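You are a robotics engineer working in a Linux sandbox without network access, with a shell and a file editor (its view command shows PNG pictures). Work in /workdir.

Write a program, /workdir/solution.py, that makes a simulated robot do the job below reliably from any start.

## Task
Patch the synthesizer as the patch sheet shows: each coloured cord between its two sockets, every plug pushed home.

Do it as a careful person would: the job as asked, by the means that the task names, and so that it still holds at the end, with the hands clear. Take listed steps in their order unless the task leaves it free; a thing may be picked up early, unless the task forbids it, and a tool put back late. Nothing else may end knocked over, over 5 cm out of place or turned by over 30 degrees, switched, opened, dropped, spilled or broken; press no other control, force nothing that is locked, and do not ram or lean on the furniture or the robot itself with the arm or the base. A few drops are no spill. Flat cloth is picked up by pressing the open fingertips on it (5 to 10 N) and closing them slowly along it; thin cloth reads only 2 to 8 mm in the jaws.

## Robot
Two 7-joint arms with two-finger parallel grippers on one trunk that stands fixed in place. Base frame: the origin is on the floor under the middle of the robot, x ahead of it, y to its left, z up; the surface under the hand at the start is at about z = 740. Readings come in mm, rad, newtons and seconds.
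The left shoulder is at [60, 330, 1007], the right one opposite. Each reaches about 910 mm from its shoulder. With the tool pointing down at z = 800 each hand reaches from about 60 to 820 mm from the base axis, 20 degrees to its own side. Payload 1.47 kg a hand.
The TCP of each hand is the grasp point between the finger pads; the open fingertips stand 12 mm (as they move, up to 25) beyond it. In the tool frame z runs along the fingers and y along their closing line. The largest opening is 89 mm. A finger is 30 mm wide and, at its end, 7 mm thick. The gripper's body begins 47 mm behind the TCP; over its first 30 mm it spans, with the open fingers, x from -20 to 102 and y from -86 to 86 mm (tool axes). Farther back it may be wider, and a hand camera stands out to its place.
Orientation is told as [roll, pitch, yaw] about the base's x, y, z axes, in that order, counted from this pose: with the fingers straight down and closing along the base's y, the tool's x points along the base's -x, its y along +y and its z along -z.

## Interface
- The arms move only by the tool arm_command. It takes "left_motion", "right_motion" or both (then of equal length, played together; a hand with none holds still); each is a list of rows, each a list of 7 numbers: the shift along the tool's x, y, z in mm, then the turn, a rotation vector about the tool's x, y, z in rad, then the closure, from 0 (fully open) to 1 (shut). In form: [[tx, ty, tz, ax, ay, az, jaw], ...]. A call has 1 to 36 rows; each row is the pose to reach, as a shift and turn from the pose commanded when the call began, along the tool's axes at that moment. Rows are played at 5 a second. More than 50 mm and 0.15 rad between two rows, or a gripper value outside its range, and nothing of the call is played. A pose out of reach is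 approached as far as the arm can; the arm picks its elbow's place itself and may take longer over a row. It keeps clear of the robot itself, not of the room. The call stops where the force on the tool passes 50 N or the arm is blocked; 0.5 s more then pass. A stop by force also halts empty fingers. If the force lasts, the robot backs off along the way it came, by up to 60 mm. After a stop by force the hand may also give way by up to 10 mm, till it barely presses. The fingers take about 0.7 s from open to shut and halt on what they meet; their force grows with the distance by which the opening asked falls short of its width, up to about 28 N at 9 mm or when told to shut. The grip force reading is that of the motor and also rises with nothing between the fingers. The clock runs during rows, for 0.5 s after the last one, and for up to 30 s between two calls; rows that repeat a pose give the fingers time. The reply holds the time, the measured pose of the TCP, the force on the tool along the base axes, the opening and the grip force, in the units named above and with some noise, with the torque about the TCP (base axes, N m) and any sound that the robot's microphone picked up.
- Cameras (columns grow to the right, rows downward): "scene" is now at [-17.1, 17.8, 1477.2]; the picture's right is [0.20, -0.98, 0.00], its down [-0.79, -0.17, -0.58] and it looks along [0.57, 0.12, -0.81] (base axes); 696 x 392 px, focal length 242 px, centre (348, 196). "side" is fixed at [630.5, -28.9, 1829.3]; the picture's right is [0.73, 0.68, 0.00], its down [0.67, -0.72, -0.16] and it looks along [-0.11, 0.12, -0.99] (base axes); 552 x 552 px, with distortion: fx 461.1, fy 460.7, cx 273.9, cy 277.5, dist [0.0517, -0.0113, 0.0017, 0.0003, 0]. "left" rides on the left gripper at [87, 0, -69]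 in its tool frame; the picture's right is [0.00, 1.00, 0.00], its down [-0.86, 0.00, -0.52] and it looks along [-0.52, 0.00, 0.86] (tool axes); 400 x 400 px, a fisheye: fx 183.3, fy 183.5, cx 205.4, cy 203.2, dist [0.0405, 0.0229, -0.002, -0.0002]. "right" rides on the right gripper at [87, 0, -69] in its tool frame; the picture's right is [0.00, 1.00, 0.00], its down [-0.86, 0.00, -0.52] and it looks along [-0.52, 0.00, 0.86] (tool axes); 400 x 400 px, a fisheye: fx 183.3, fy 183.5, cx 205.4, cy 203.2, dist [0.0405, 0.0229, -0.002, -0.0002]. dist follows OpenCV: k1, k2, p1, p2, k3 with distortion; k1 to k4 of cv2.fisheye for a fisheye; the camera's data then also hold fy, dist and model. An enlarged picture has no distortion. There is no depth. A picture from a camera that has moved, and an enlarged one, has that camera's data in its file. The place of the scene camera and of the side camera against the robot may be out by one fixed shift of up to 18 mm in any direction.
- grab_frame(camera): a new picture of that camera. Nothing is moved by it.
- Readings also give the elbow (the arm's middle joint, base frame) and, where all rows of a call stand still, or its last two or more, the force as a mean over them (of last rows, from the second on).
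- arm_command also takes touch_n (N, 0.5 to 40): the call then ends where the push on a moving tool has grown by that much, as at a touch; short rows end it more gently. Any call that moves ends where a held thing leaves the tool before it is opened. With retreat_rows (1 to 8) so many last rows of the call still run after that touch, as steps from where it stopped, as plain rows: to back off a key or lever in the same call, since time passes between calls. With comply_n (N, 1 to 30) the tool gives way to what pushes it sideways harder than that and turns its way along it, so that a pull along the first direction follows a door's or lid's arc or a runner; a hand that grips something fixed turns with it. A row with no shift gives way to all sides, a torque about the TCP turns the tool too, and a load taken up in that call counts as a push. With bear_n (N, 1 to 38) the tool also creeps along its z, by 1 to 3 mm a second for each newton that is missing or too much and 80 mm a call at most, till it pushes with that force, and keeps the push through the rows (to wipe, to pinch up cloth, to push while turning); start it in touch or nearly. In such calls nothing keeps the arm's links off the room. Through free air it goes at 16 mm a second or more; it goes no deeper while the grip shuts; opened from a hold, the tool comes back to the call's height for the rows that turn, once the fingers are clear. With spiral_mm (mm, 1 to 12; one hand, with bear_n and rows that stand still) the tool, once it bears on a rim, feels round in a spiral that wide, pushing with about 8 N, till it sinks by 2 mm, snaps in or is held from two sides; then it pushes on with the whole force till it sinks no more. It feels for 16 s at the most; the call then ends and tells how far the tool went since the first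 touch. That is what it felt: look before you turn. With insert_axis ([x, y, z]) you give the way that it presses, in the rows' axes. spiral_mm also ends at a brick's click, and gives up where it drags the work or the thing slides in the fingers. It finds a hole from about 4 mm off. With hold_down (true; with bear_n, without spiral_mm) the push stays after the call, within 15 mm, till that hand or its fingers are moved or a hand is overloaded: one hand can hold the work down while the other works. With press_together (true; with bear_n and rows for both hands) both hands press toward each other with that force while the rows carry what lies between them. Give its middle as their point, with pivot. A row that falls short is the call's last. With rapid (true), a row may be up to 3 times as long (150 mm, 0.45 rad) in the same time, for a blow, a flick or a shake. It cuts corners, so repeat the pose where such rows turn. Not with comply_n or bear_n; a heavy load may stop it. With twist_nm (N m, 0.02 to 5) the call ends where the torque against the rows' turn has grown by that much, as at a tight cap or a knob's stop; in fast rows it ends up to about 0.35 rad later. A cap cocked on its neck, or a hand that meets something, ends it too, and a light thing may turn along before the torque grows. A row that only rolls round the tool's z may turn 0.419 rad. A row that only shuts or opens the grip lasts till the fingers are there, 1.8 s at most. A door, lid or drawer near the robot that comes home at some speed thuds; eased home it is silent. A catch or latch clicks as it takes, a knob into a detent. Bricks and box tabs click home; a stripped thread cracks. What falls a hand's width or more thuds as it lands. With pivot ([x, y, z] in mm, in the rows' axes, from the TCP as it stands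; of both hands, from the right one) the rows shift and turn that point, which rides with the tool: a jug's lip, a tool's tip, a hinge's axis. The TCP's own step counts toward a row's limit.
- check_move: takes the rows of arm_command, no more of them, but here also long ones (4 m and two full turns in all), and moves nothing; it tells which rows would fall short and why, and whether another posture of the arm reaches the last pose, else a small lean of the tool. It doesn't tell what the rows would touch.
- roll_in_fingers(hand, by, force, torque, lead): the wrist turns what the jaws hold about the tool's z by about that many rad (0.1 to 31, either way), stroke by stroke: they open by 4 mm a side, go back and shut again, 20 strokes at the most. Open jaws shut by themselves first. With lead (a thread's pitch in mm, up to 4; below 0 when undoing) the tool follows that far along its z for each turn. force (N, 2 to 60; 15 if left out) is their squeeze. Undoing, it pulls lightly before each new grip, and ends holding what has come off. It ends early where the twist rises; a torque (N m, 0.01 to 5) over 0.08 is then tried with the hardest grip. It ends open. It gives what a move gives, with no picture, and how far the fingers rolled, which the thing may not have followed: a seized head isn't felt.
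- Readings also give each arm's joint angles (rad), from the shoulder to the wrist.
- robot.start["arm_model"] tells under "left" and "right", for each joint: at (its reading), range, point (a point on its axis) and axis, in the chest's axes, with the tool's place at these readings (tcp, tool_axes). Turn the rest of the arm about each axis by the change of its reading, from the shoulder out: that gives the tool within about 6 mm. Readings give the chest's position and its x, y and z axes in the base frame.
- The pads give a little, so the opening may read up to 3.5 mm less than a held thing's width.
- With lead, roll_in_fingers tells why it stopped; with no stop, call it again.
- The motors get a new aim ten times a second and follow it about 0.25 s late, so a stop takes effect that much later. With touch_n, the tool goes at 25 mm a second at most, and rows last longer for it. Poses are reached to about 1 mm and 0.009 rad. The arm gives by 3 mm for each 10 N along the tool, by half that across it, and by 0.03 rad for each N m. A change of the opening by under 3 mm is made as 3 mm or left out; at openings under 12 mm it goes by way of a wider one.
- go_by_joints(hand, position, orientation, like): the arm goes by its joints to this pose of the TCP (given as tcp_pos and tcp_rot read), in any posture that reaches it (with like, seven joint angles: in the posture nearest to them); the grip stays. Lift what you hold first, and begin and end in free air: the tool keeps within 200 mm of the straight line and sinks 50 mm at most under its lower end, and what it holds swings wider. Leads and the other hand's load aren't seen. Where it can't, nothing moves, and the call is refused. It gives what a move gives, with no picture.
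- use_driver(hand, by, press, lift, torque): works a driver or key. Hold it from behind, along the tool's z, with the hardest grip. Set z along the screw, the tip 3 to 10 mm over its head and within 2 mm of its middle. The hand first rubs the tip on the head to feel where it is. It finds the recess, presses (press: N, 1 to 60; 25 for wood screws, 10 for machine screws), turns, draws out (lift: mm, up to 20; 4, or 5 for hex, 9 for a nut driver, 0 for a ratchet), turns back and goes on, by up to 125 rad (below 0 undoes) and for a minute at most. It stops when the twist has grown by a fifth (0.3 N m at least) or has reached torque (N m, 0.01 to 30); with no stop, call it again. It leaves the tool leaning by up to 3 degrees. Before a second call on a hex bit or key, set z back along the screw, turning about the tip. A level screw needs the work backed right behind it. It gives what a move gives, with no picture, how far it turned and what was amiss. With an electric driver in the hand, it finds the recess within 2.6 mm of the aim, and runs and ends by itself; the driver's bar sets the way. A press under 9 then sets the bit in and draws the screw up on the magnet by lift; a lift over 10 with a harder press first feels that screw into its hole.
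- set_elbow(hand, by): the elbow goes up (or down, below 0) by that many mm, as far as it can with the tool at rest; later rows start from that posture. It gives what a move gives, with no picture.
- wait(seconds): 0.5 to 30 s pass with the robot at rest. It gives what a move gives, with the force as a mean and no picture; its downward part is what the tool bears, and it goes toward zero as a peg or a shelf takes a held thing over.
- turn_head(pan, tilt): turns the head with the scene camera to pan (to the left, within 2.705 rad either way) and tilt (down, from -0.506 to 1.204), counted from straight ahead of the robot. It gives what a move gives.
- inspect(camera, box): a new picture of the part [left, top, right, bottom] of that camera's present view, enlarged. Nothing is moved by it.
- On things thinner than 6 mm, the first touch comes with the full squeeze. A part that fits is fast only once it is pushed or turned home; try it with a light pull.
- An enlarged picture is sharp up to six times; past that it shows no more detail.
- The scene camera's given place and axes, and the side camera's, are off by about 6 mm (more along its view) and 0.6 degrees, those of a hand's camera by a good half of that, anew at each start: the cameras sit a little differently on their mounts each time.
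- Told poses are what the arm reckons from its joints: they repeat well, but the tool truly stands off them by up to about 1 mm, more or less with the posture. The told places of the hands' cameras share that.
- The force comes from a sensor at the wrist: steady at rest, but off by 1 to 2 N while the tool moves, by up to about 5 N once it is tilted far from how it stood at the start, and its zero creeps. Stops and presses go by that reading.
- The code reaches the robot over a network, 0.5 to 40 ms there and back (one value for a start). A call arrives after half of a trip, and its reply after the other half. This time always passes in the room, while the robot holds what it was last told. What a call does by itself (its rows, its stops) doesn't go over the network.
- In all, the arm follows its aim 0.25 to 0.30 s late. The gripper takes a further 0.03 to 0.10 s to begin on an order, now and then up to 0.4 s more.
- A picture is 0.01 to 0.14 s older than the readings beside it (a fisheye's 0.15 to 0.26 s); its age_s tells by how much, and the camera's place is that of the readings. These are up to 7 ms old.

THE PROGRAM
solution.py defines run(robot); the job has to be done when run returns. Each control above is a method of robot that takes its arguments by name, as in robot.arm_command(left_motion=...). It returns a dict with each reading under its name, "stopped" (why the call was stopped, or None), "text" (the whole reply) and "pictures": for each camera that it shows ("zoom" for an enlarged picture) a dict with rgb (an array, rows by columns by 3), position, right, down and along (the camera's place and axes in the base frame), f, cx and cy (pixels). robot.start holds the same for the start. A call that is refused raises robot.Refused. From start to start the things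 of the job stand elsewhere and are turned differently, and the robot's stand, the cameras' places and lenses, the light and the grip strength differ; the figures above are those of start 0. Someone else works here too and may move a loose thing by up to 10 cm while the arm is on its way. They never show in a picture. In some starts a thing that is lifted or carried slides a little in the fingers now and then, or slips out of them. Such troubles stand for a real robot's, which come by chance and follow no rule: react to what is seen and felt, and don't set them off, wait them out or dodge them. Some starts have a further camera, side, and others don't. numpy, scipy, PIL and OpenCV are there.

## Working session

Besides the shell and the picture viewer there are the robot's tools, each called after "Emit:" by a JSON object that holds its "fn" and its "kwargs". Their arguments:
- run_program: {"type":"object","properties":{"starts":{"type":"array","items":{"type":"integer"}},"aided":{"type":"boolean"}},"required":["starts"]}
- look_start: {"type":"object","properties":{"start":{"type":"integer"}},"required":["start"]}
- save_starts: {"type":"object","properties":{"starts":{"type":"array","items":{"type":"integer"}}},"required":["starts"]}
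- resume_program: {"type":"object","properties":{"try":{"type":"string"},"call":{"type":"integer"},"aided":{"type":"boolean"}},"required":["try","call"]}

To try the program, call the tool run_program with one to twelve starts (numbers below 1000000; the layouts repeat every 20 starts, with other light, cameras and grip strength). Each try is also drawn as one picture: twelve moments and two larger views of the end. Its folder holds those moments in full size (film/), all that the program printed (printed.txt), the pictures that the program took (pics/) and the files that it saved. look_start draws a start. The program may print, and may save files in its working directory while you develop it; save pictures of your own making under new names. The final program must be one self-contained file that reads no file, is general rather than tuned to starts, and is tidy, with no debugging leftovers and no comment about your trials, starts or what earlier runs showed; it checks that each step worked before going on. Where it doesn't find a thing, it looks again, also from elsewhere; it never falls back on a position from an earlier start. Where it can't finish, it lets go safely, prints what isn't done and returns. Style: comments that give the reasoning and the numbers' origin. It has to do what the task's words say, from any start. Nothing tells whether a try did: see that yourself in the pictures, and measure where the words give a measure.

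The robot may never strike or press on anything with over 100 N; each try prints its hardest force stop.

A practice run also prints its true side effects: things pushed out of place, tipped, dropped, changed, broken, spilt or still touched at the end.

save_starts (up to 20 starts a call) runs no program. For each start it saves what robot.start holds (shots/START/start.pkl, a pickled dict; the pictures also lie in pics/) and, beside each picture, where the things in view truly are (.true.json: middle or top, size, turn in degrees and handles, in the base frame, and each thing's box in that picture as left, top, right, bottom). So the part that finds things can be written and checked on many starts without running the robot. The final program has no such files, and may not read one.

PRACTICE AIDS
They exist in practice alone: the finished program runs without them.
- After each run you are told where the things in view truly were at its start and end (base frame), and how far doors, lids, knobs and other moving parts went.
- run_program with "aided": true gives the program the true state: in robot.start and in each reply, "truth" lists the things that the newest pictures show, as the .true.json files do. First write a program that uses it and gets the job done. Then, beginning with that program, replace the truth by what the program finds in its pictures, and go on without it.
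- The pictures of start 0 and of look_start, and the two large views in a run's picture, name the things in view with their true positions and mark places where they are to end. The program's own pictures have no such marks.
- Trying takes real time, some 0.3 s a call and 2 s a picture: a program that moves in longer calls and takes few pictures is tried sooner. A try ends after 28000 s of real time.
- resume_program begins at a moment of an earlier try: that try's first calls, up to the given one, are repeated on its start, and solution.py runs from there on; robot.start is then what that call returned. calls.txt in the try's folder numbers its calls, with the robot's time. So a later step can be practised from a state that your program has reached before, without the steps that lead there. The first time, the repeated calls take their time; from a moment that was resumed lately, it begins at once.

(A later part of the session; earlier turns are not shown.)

View /workdir/dev/top0.png

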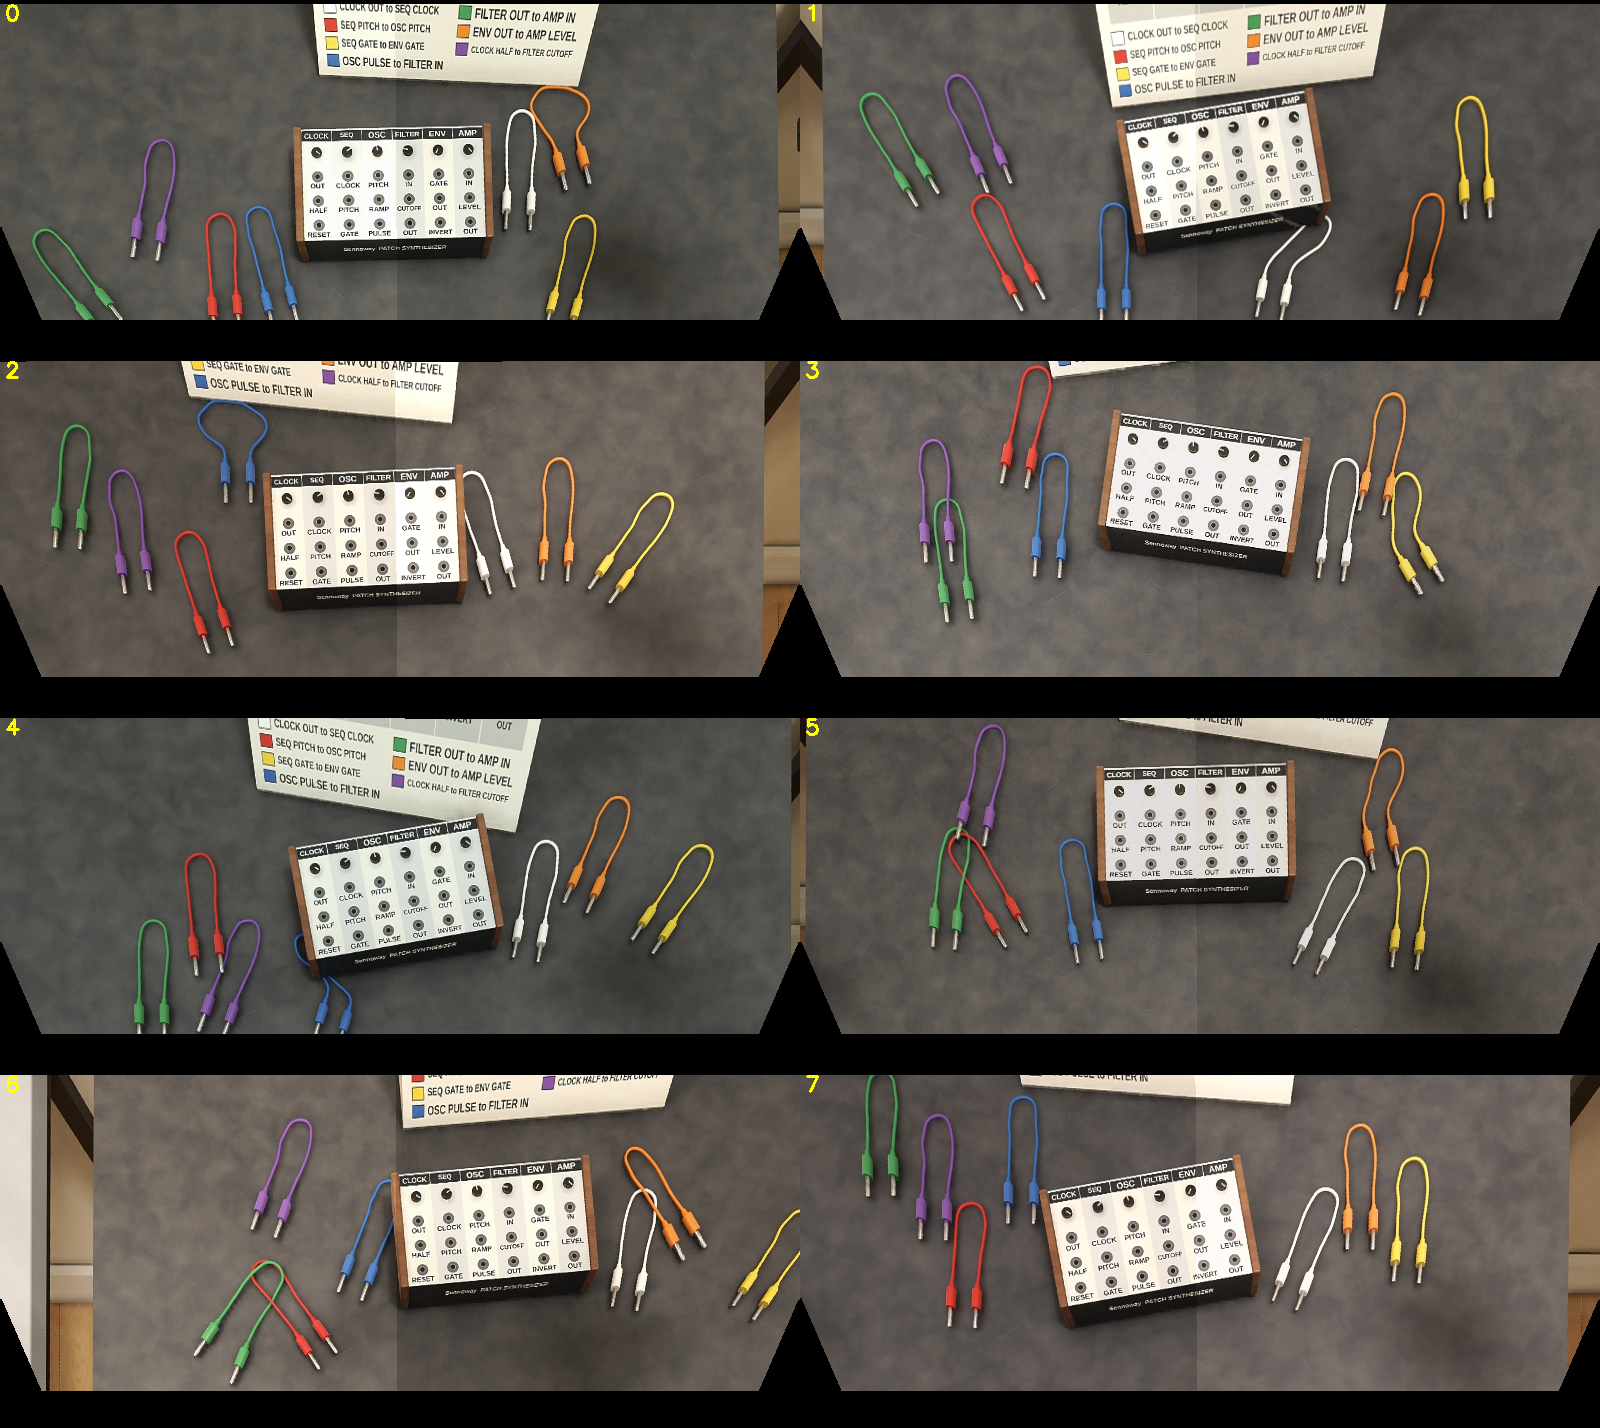

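View /workdir/dev/top1.png

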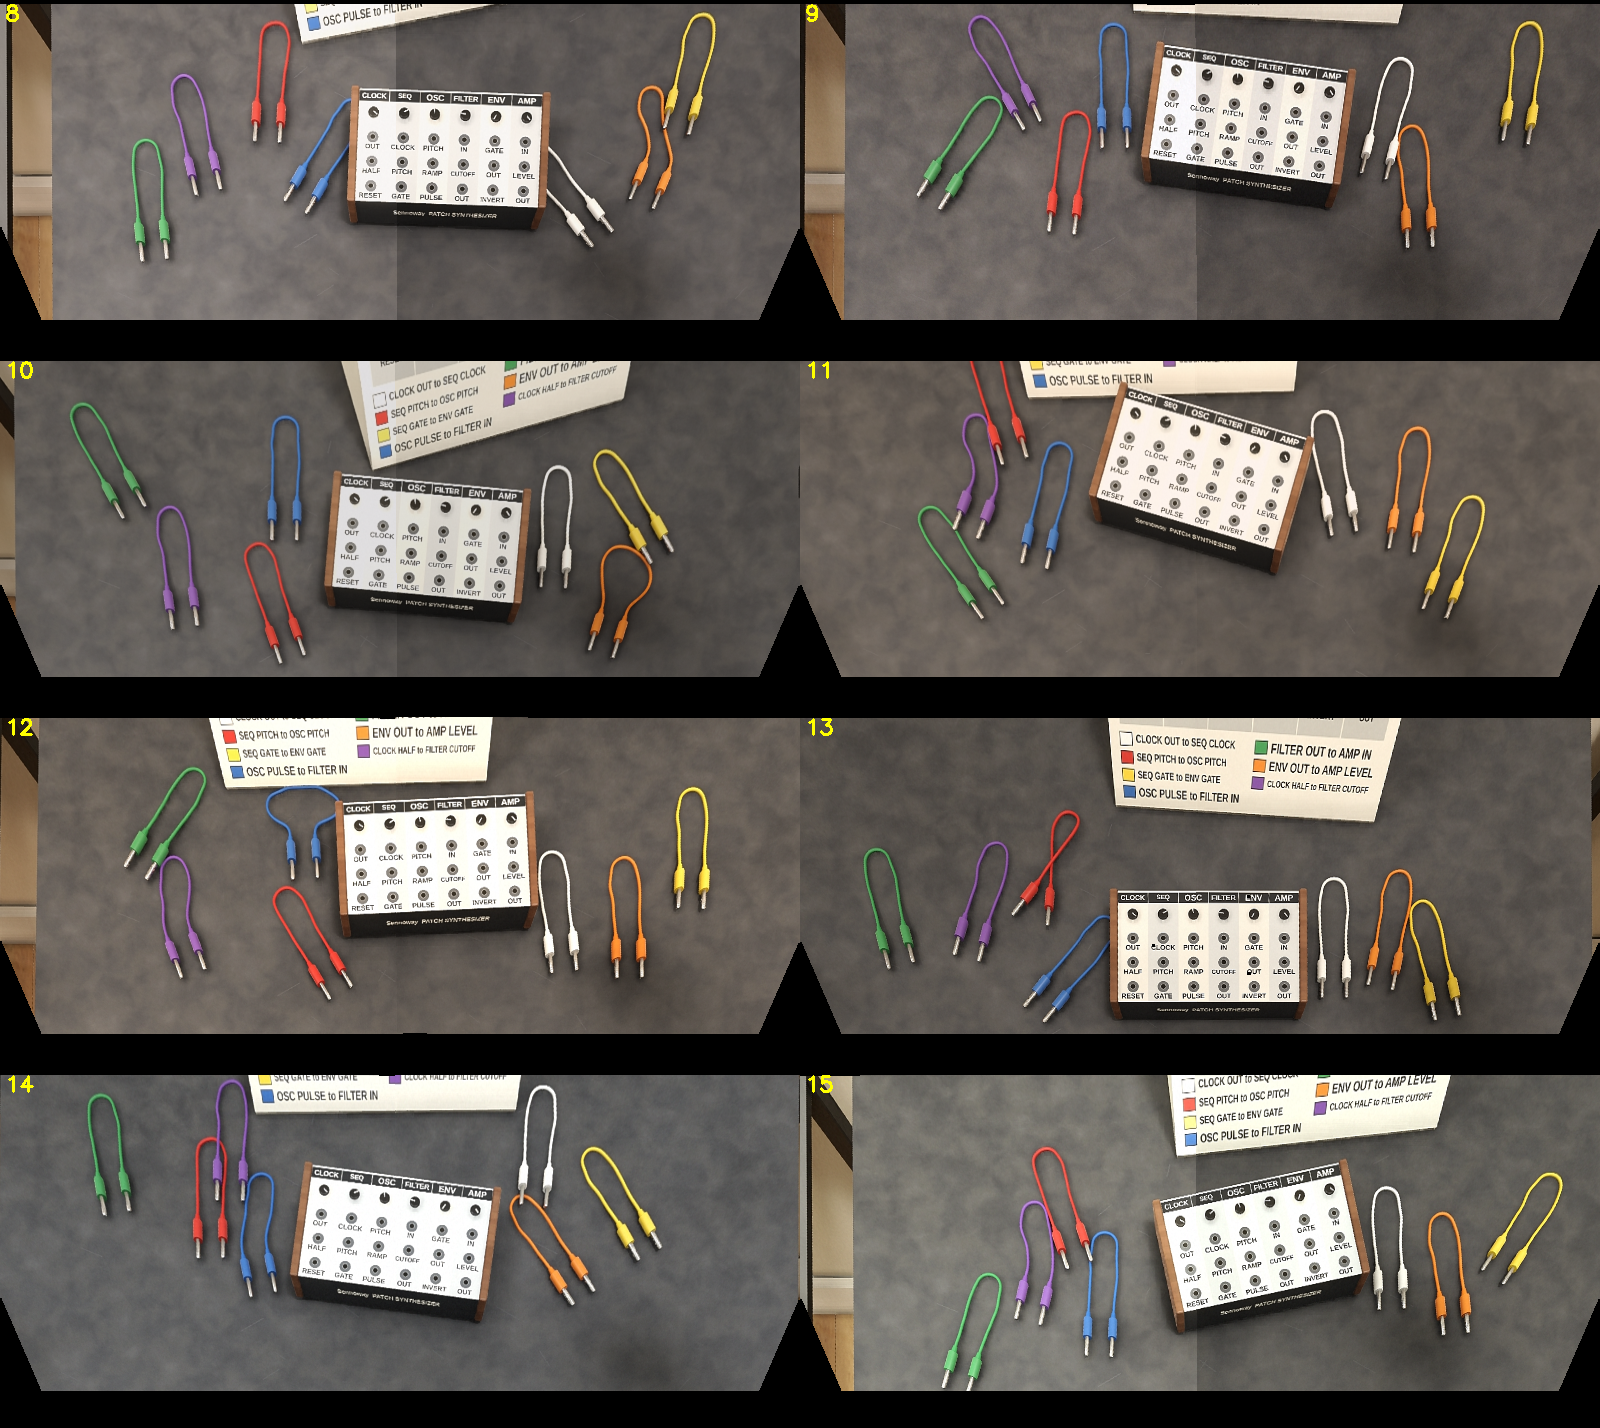

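View /workdir/dev/top2.png

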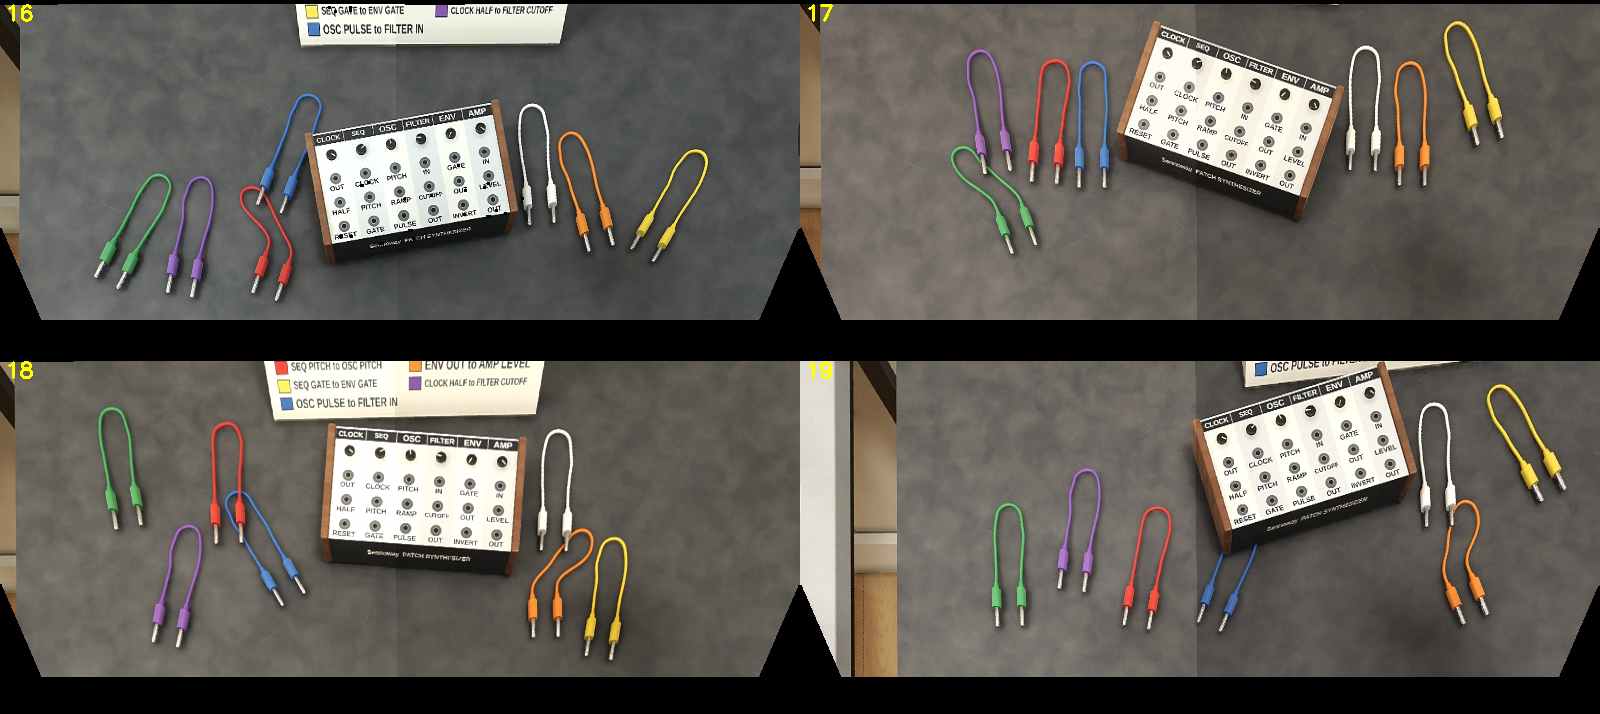

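```bash
cd /workdir && ls && cat dev/base.py && cat dev/u.py dev/z.py dev/m.py dev/mk.sh && ls runs
```

```text
dev
pics
runs
shots
solution.py
start0
import numpy as np, cv2, time
from scipy.spatial.transform import Rotation as Rot
np.set_printoptions(precision=2,suppress=True,linewidth=150)
R0=np.diag([-1.,1.,-1.])
def rpy2R(rpy): return Rot.from_euler('xyz',rpy).as_matrix()@R0
def R2rpy(R): return Rot.from_matrix(R@R0).as_euler('xyz')
def unit(v): v=np.asarray(v,float); return v/np.linalg.norm(v)
def frame(z,x):
    z=unit(z); x=unit(np.asarray(x,float)-z*np.dot(x,z)); return np.c_[x,np.cross(z,x),z]
def rot(ax,a): return Rot.from_rotvec(unit(ax)*a).as_matrix()
class B:
    def __init__(s,robot):
        s.robot=robot; s.r=robot.start; s.jaw={h:0.0 for h in('left','right')}
        if 'left_tcp_pos' not in s.r: s.r=robot.wait(seconds=0.5)
        for h in s.jaw:
            s.jaw[h]=1.0 if s.r[h+'_finger_force']>10 else float(np.clip(1-s.r[h+'_gripper_width']/89,0,1))
    def pose(s,h): return np.array(s.r[h+'_tcp_pos']),rpy2R(s.r[h+'_tcp_rot'])
    def show(s,h,tag=''):
        r=s.r; print(tag,h,r['t'],r[h+'_tcp_pos'],r[h+'_tcp_rot'],'F',r[h+'_contact_force'],'M',r[h+'_moment'],'w',r[h+'_gripper_width'],r[h+'_finger_force'],'q',r[h+'_joint angles'],r['stopped'],{k:v for k,v in r.items() if not k.startswith(('left_','right_','chest','head','left j','right j')) and k not in('t','text','stopped','truth','pictures','arm_model')})
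    def rows(s,h,p,R,jaw,step,n=None):
        p0,Rc=s.pose(h)
        d=Rc.T@(np.asarray(p,float)-p0) if p is not None else np.zeros(3)
        w=Rot.from_matrix(Rc.T@R).as_rotvec() if R is not None else np.zeros(3)
        if n is None: n=int(max(1,np.ceil(np.linalg.norm(d)/step),np.ceil(np.linalg.norm(w)/0.13)))
        if jaw is not None: s.jaw[h]=jaw
        return [[*map(float,d*k/n),*map(float,w*k/n),s.jaw[h]] for k in range(1,n+1)]
    def move(s,h,p=None,R=None,jaw=None,step=35,hold=0,**kw):
        rows=s.rows(h,p,R,jaw,step); rows+=[rows[-1]]*hold
        s.r=s.robot.arm_command(**{h+'_motion':rows},**kw); s.show(h,'move'); return s.r
    def rel(s,h,d,**kw): return s.move(h,s.pose(h)[0]+np.array(d),**kw)
    def go(s,h,p,R,like=None):
        kw={} if like is None else dict(like=list(map(float,like)))
        s.r=s.robot.go_by_joints(hand=h,position=list(map(float,p)),orientation=list(map(float,R2rpy(R))),**kw); s.show(h,'go'); return s.r
    def look(s,cam,P,half):
        """zoom on the world point P, half = half size in mm"""
        if cam=='scene':
            pic=s.scene if hasattr(s,'scene') else None
            if pic is None: pic=s.scene=s.robot.grab_frame(camera='scene')['pictures']['scene']
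            d=np.asarray(P)-pic['position']; c=np.array([pic['right']@d,pic['down']@d,pic['along']@d])
            u,v=pic['cx']+pic['f']*c[0]/c[2],pic['cy']+pic['f']*c[1]/c[2]; h=pic['f']*half/c[2]; W,H=696,392
        else:
            p,R=s.pose(cam); d=R.T@(np.asarray(P)-p)-np.array([87,0,-69.])
            c=np.array([d[1],d@[-.857,0,-.516],d@[-.516,0,.857]]); t=np.arctan2(np.hypot(c[0],c[1]),c[2]); td=t*(1+.0405*t*t+.0229*t**4)
            u,v=np.array([205.4,203.2])+183.3*td*c[:2]/max(1e-6,np.hypot(c[0],c[1])); h=183.3*half/np.linalg.norm(d); W,H=400,400
        box=[float(max(0,u-h)),float(max(0,v-h)),float(min(W,u+h)),float(min(H,v+h))]
        return s.robot.inspect(camera=cam,box=box)['pictures']['zoom']
class Arm:
    def __init__(s,m,chest):
        s.at=np.array(m['at']); s.lo,s.hi=np.array(m['range']).T
        s.pt=np.array(m['point'])+chest; s.ax=np.array([unit(a) for a in m['axis']])
        s.p0=np.array(m['tcp'])+chest; s.R0=Rot.from_matrix(np.array(m['tool_axes']).T).as_matrix()
    def fk(s,q):
        Rs=Rot.from_rotvec(s.ax*(np.asarray(q)-s.at)[:,None]).as_matrix()
        R=np.eye(3);t=np.zeros(3);pts=[];axs=[]
        for i in range(7):
            pts.append(R@s.pt[i]+t);axs.append(R@s.ax[i])
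            t=t+R@(s.pt[i]-Rs[i]@s.pt[i]);R=R@Rs[i]
        return R@s.p0+t,R@s.R0,np.array(pts),np.array(axs)
    def ik(s,p,R,q0,pref=None,W=np.array([.3,.3,1,0,1,0,0])):
        q=np.array(q0,float); pref=q.copy() if pref is None else pref
        for it in range(80):
            pc,Rc,pts,axs=s.fk(q)
            e=np.r_[(p-pc)/300,Rot.from_matrix(R@Rc.T).as_rotvec()]
            J=np.r_[np.cross(axs,pc-pts).T/300,axs.T]
            g=W*(pref-q)+8*(np.maximum(0,s.lo+.5-q)-np.maximum(0,q-s.hi+.5))
            Ji=J.T@np.linalg.inv(J@J.T+1e-4*np.eye(6))
            dq=Ji@e+(0.25*(g-np.linalg.pinv(J)@J@g) if it<60 else 0)
            q=np.clip(q+dq*min(1,.4/max(1e-9,abs(dq).max())),s.lo,s.hi)
            if abs(dq).max()<1e-3: break
        return q if np.linalg.norm(e)<5e-3 else None
class C(B):
    def __init__(s,robot):
        import pickle
        super().__init__(robot)
        d=robot.start if 'arm_model' in robot.start else MODEL
        s.A={h:Arm(d['arm_model'][h],np.array([0,0,1007.])) for h in s.jaw}
    def solve(s,h,p,R):
        A=s.A[h]; qc=np.array(s.r[h+'_joint angles']); p=np.array(p,float)
        az=np.arctan2(p[1]-A.pt[0][1],p[0]-60)*A.ax[0][2]; best=None
        for j7 in(-2,0,2):
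            for j5,j6 in ((0,1),(1.5,.8),(-1.5,.8),(-1.8,-1),(1.8,-1)):
                q=A.ik(p,R,[az,0,0,2,j5,j6,j7],np.array([az,0,0,2,j5,1,0]))
                if q is None: continue
                m=np.minimum(q-A.lo,A.hi-q)
                c=abs(q-qc)@[1,1,1,1,.5,.5,.5]+20*np.maximum(0,.3-m).sum()+2*abs(q[2])+5*max(0,.4-abs(q[5]))
                if best is None or c<best[0]: best=c,q
        return best[1]
    def goto(s,h,p,R): return s.go(h,p,R,s.solve(h,p,R))
    def truth(s,name):
        r=s.robot.grab_frame(camera='scene'); s.scene=r['pictures']['scene']
        T=r['truth']; T=T['things'] if isinstance(T,dict) else T
        return [t for t in T if t['name']==name]
    def plug_in(s,h1,c,a,S,yawv):
        h2='left' if h1=='right' else 'right'; sg=1 if h1=='left' else -1
        g=c+a*24; R=frame([0,0,-1],a)
        s.goto(h1,[g[0],g[1],840],R)
        s.move(h1,[g[0],g[1],767.5],R,jaw=0.7)
        s.move(h1,jaw=1); s.rel(h1,[0,0,100])
        a=unit([0,sg,-1]); z1=unit([0,-sg,-1]); P=np.array([440,0,920.])
        s.goto(h1,P-20.5*z1+17*a,frame(z1,a))
        R2=frame(a,-z1); p2=P-(12+25)*a
        s.goto(h2,p2-60*a,R2); s.move(h2,p2-50*a,R2,jaw=0.55); s.move(h2,p2,R2,step=25)
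        s.move(h2,jaw=1); s.look(h2,P,50)
        s.move(h1,jaw=0.7); s.rel(h1,-50*z1)
        s.look(h2,P,50)
        s.goto(h1,[400,sg*300,980],R0 @ rot([0,0,1],0))
        Rv=frame([0,0,-1],yawv)
        s.goto(h2,S+[0,0,65+50],Rv)
        s.move(h2,S+[0,0,65+6],Rv)
        s.look(h2,S+[0,0,15],35)
        s.r=s.robot.arm_command(**{h2+'_motion':[[0,0,0,0,0,0,1]]*2},bear_n=25,spiral_mm=5); s.show(h2,'spiral'); print(s.r['text'].split('\n')[-3:])
        s.look('scene',S+[0,0,40],100)
        s.move(h2,jaw=0.7); s.rel(h2,[0,0,130])
        s.goto(h2,[400,-sg*300,980],R0)
        s.look('scene',S+[-50,0,0],200)
def socket(r,c):
    o=np.array([526.9,69.1,783.5]); ex=unit([74.2,12.3,0]); ey=np.array([ex[1],-ex[0],0])
    return o+ex*37.5*(2-r)+ey*46.2*c
MODEL= {'arm_model': {'left': {'at': [0.68888, -0.21485, -0.23719, 2.15618, -0.05323, 1.19555, -2.66355], 'range': [[-3.05433, 3.05433], [-2.02458, 2.05949], [-3.05433, 3.05433], [-0.05236, 3.15905], [-3.05433, 3.05433], [-1.65806, 3.10669], [-3.05433, 3.05433]], 'point': [[60.0, 330.0, 0.0], [60.0, 330.0, 0.0], [11.8, 369.7, 286.3], [58.1, 347.5, 297.1], [368.3, 192.0, 243.4], [368.3, 192.0, 243.4], [435.8, 157.1, 146.4]], 'axis': [[0.0, 0.0, -1.0], [0.6357, 0.7719, 0.0], [0.1646, -0.1355, -0.977], [0.4406, 0.8963, -0.0501], [-0.8265, 0.4268, 0.3671], [0.4587, 0.8886, -0.0006], [0.0007, 0.0003, 1.0]], 'slides': [False, False, False, False, False, False, False], 'tcp': [435.7, 157.1, -3.4], 'tool_axes': [[-1.0, -0.0016, 0.0007], [-0.0016, 1.0, -0.0003], [-0.0007, -0.0003, -1.0]]}, 'right': {'at': [1.73713, -0.6168, -1.21719, 2.03662, -0.58521, 1.38143, -2.42688], 'range': [[-3.05433, 3.05433], [-2.02458, 2.05949], [-3.05433, 3.05433], [-0.05236, 3.15905], [-3.05433, 3.05433], [-1.65806, 3.10669], [-3.05433, 3.05433]], 'point':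 [[60.0, -330.0, 0.0], [60.0, -330.0, 0.0], [88.1, -497.1, 239.0], [134.2, -474.3, 249.5], [425.4, -278.2, 248.8], [425.4, -278.2, 248.8], [482.9, -228.3, 151.9]], 'axis': [[0.0, 0.0, 1.0], [-0.9862, -0.1656, 0.0], [0.0958, -0.5704, 0.8158], [-0.4683, 0.6973, 0.5426], [0.7418, 0.6439, -0.1874], [-0.6555, 0.7552, 0.0], [0.0007, 0.0006, -1.0]], 'slides': [False, False, False, False, False, False, False], 'tcp': [483.0, -228.2, 2.1], 'tool_axes': [[-1.0, -0.0001, -0.0007], [-0.0001, 1.0, 0.0006], [0.0007, 0.0006, -1.0]]}}}
import json, cv2, numpy as np
def load(path):
    p=json.load(open(path[:-4]+'.json'))
    for k in ('position','right','down','along','dist'):
        if k in p: p[k]=np.array(p[k],float)
    p['rgb']=cv2.imread(path)[:,:,::-1].copy()
    return p
def ray(p,uv):
    uv=np.atleast_2d(np.array(uv,float))
    x=(uv[:,0]-p['cx'])/p['f']; y=(uv[:,1]-p['cy'])/p.get('fy',p['f'])
    if p.get('model')=='fisheye':
        td=np.hypot(x,y); t=td.copy(); k=p['dist']
        for _ in range(10): t=td/(1+k[0]*t**2+k[1]*t**4+k[2]*t**6+k[3]*t**8)
        s=np.sin(t)/np.maximum(td,1e-9); d=np.c_[x*s,y*s,np.cos(t)]
    else: d=np.c_[x,y,np.ones(len(x))]
    d=d@np.array([p['right'],p['down'],p['along']]); return d/np.linalg.norm(d,axis=1)[:,None]
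def onz(p,uv,z):
    d=ray(p,uv); return p['position']+d*((z-p['position'][2])/d[:,2])[:,None]
def tri(obs):
    A=np.zeros((3,3));b=np.zeros(3)
    for p,uv in obs:
        d=ray(p,uv)[0];M=np.eye(3)-np.outer(d,d);A+=M;b+=M@p['position']
    return np.linalg.solve(A,b)
#!/usr/bin/env python3
"""z.py run [first last]: montage of a run's zoom pictures, cropped square"""
import sys, cv2, numpy as np, os, glob
run=glob.glob('/workdir/runs/'+sys.argv[1]+'*')[0]
lo,hi=(int(sys.argv[2]),int(sys.argv[3])) if len(sys.argv)>3 else (1,9999)
S=int(sys.argv[4]) if len(sys.argv)>4 else 392
ims=[]
for f in sorted(glob.glob(run+'/pics/*.png')):
    n=int(os.path.basename(f).split('_')[0])
    if not lo<=n<=hi or f.endswith('scene.png'): continue
    im=cv2.imread(f);h,w=im.shape[:2]; im=cv2.resize(im[:,(w-h)//2:(w+h)//2],(S,S),interpolation=cv2.INTER_AREA)
    cv2.putText(im,os.path.basename(f)[:-4],(3,13),0,0.45,(0,255,255),1); ims.append(im)
cols=min(len(ims),1600//S); rows=(len(ims)+cols-1)//cols
o=np.zeros((rows*S,cols*S,3),np.uint8)
for k,i in enumerate(ims): o[k//cols*S:k//cols*S+S,k%cols*S:k%cols*S+S]=i
cv2.imwrite('/workdir/dev/a.png',o)
#!/usr/bin/env python3
"""montage: m.py out cols scale files..."""
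import sys, cv2, numpy as np, os
out,cols,sc=sys.argv[1],int(sys.argv[2]),float(sys.argv[3])
ims=[]
for f in sys.argv[4:]:
    im=cv2.imread(f); im=cv2.resize(im,None,fx=sc,fy=sc,interpolation=cv2.INTER_AREA if sc<1 else cv2.INTER_CUBIC)
    cv2.putText(im,os.path.basename(f)[:-4],(3,13),0,0.45,(0,255,255),1); ims.append(im)
H=max(i.shape[0] for i in ims);W=max(i.shape[1] for i in ims)
rows=(len(ims)+cols-1)//cols
o=np.zeros((rows*H,cols*W,3),np.uint8)
for k,i in enumerate(ims): o[k//cols*H:k//cols*H+i.shape[0],k%cols*W:k%cols*W+i.shape[1]]=i
cv2.imwrite(out,o)
#!/bin/bash
cat /workdir/dev/base.py - > /workdir/solution.py
002_start1
003_start1
004_start1
005_start1
006_start1
007_start1
008_start1
009_start0
009_start1
009_start10
009_start11
009_start2
009_start3
009_start4
009_start5
009_start6
009_start7
009_start8
009_start9
010_start12
010_start13
010_start14
010_start15
010_start16
010_start17
010_start18
010_start19
```

View /workdir/start0/pics/000_scene.png

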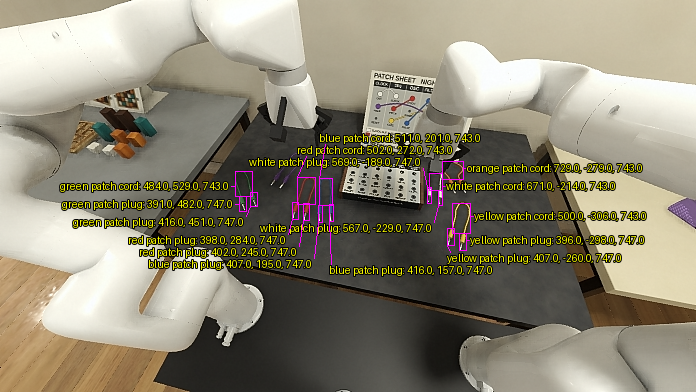

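```bash
cd /workdir && ls runs/009_start1 runs/009_start1/pics runs/005_start1 runs/005_start1/pics && python3 dev/m.py dev/a.png 2 1.0 runs/009_start1/pics/005_scene.png runs/009_start1/pics/006_zoom.png runs/009_start1/pics/007_zoom.png runs/009_start1/pics/008_zoom.png runs/009_start1/pics/009_zoom.png runs/005_start1/pics/023_zoom.png
```

```text
runs/005_start1:
calls.txt
film
film.png
pics
printed.txt
solution.py

runs/005_start1/pics:
000_left.json
000_left.png
000_right.json
000_right.png
000_scene.json
000_scene.png
000_side.json
000_side.png
002_scene.json
002_scene.png
015_zoom.json
015_zoom.png
018_zoom.json
018_zoom.png
023_zoom.json
023_zoom.png
026_zoom.json
026_zoom.png
031_zoom.json
031_zoom.png
032_scene.json
032_scene.png

runs/009_start1:
calls.txt
film
film.png
pics
printed.txt
solution.py

runs/009_start1/pics:
000_left.json
000_left.png
000_right.json
000_right.png
000_scene.json
000_scene.png
000_side.json
000_side.png
004_scene.json
004_scene.png
005_zoom.json
005_zoom.png
006_zoom.json
006_zoom.png
007_zoom.json
007_zoom.png
008_zoom.json
008_zoom.png[ WARN:0@0.020] global loadsave.cpp:275 findDecoder imread_('runs/009_start1/pics/005_scene.png'): can't open/read file: check file path/integrity
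Traceback (most recent call last):
  File "/workdir/dev/m.py", line 7, in <module>
    im=cv2.imread(f); im=cv2.resize(im,None,fx=sc,fy=sc,interpolation=cv2.INTER_AREA if sc<1 else cv2.INTER_CUBIC)
                         ~~~~~~~~~~^^^^^^^^^^^^^^^^^^^^^^^^^^^^^^^^^^^^^^^^^^^^^^^^^^^^^^^^^^^^^^^^^^^^^^^^^^^^^^^
cv2.error: OpenCV(4.12.0) /io/opencv/modules/imgproc/src/resize.cpp:4208: error: (-215:Assertion failed) !ssize.empty() in function 'resize'
```

View /workdir/dev/a.png

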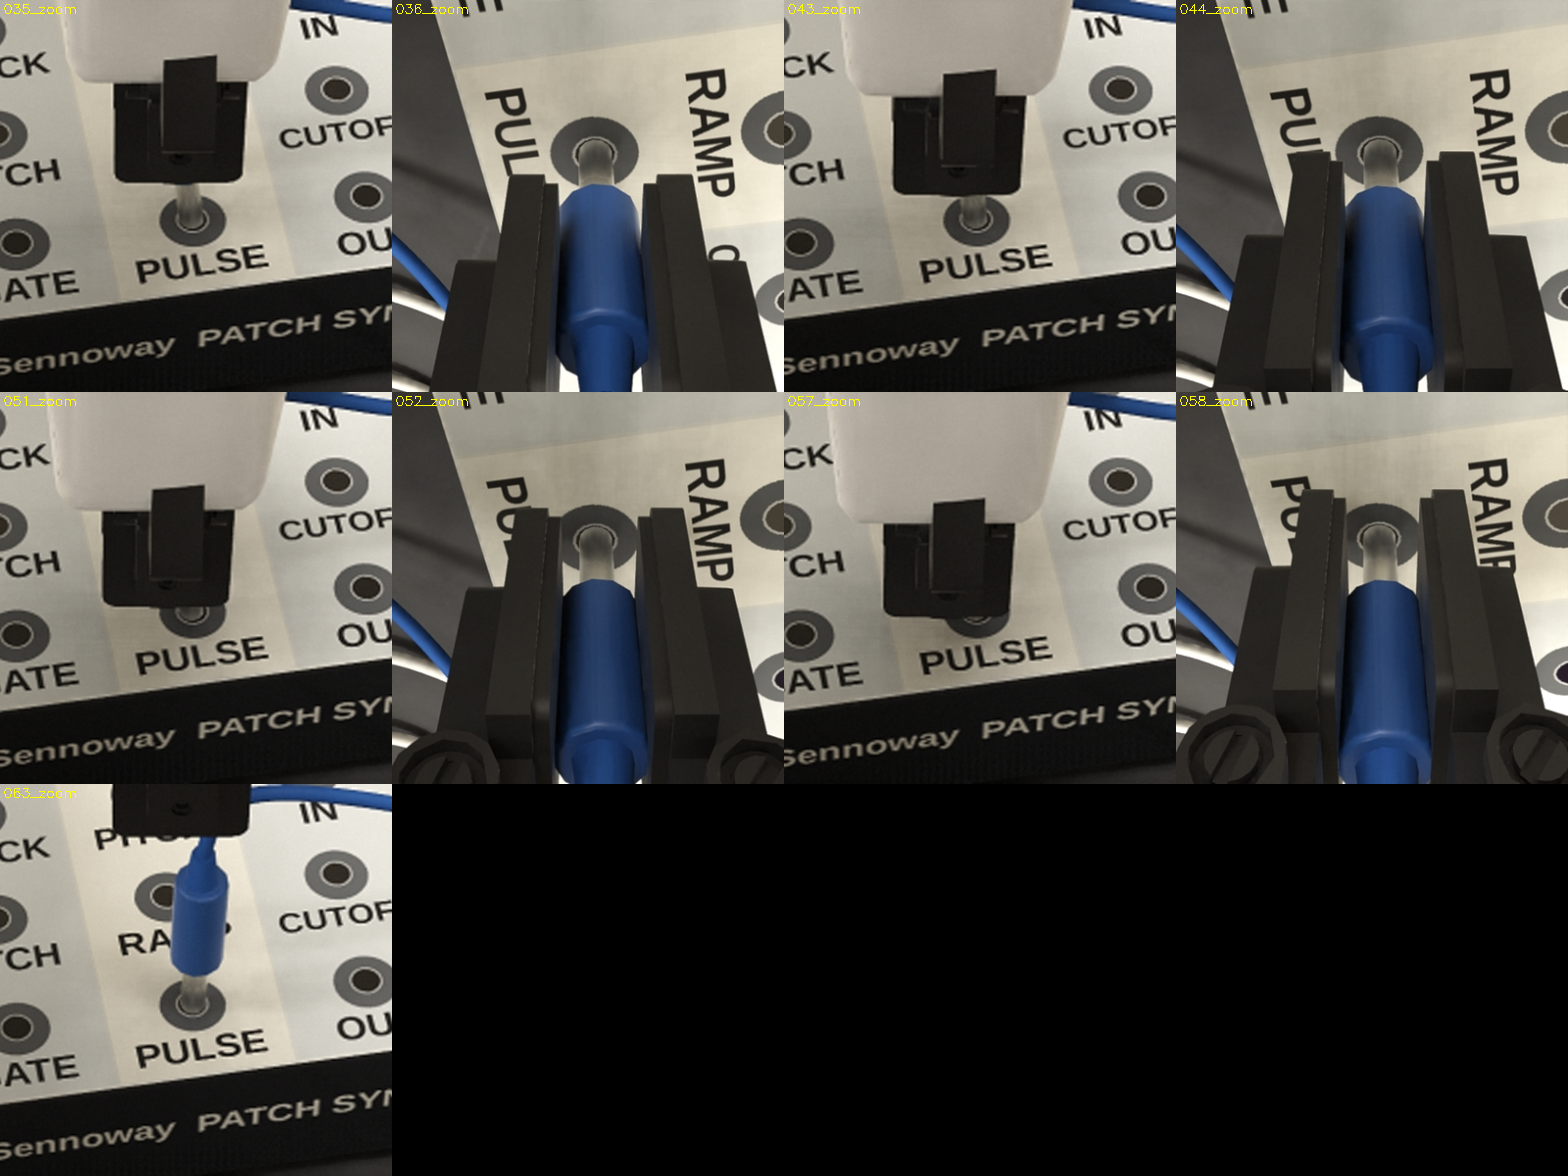

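```bash
cd /workdir && python3 dev/m.py dev/a.png 2 1.0 runs/009_start1/pics/004_scene.png runs/009_start1/pics/005_zoom.png runs/009_start1/pics/006_zoom.png runs/009_start1/pics/007_zoom.png runs/009_start1/pics/008_zoom.png runs/005_start1/pics/023_zoom.png; cat runs/009_start1/pics/005_zoom.json; cat runs/005_start1/pics/023_zoom.json; cat runs/005_start1/calls.txt
```

```text
{"position": [-12.0, 0.1, 1481.2], "right": [0.0012, -1.0, 0.0], "down": [-0.7846, -0.0009, -0.62], "along": [0.62, 0.0007, -0.7846], "f": 987.6, "cx": 687.6, "cy": 220.7, "age_s": 0.018}{"position": [541.7, 64.4, 924.6], "right": [1.0, -0.0016, -0.0001], "down": [-0.0014, -0.8564, 0.5164], "along": [-0.0009, -0.5164, -0.8564], "f": 834.7, "cx": 199.3, "cy": 146.8, "age_s": 0.183}1 1.9 s go_by_joints
2 1.9 s grab_frame
3 3.4 s go_by_joints
4 4.7 s arm_command
5 5.7 s arm_command
6 7.0 s arm_command
7 12.6 s go_by_joints
8 15.1 s go_by_joints
9 16.4 s arm_command
10 17.4 s arm_command
11 18.6 s arm_command
12 18.6 s inspect
13 19.6 s arm_command
14 20.6 s arm_command
15 20.6 s inspect
16 26.2 s go_by_joints
17 28.3 s go_by_joints
18 29.3 s arm_command
19 29.3 s inspect
20 38.8 s arm_command
21 38.8 s inspect
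22 39.8 s arm_command
23 41.2 s arm_command
24 44.0 s go_by_joints
25 44.0 s inspect
26 44.1 s grab_frame
27 45.9 s go_by_joints
28 47.1 s arm_command
29 48.3 s arm_command
30 49.5 s arm_command
```

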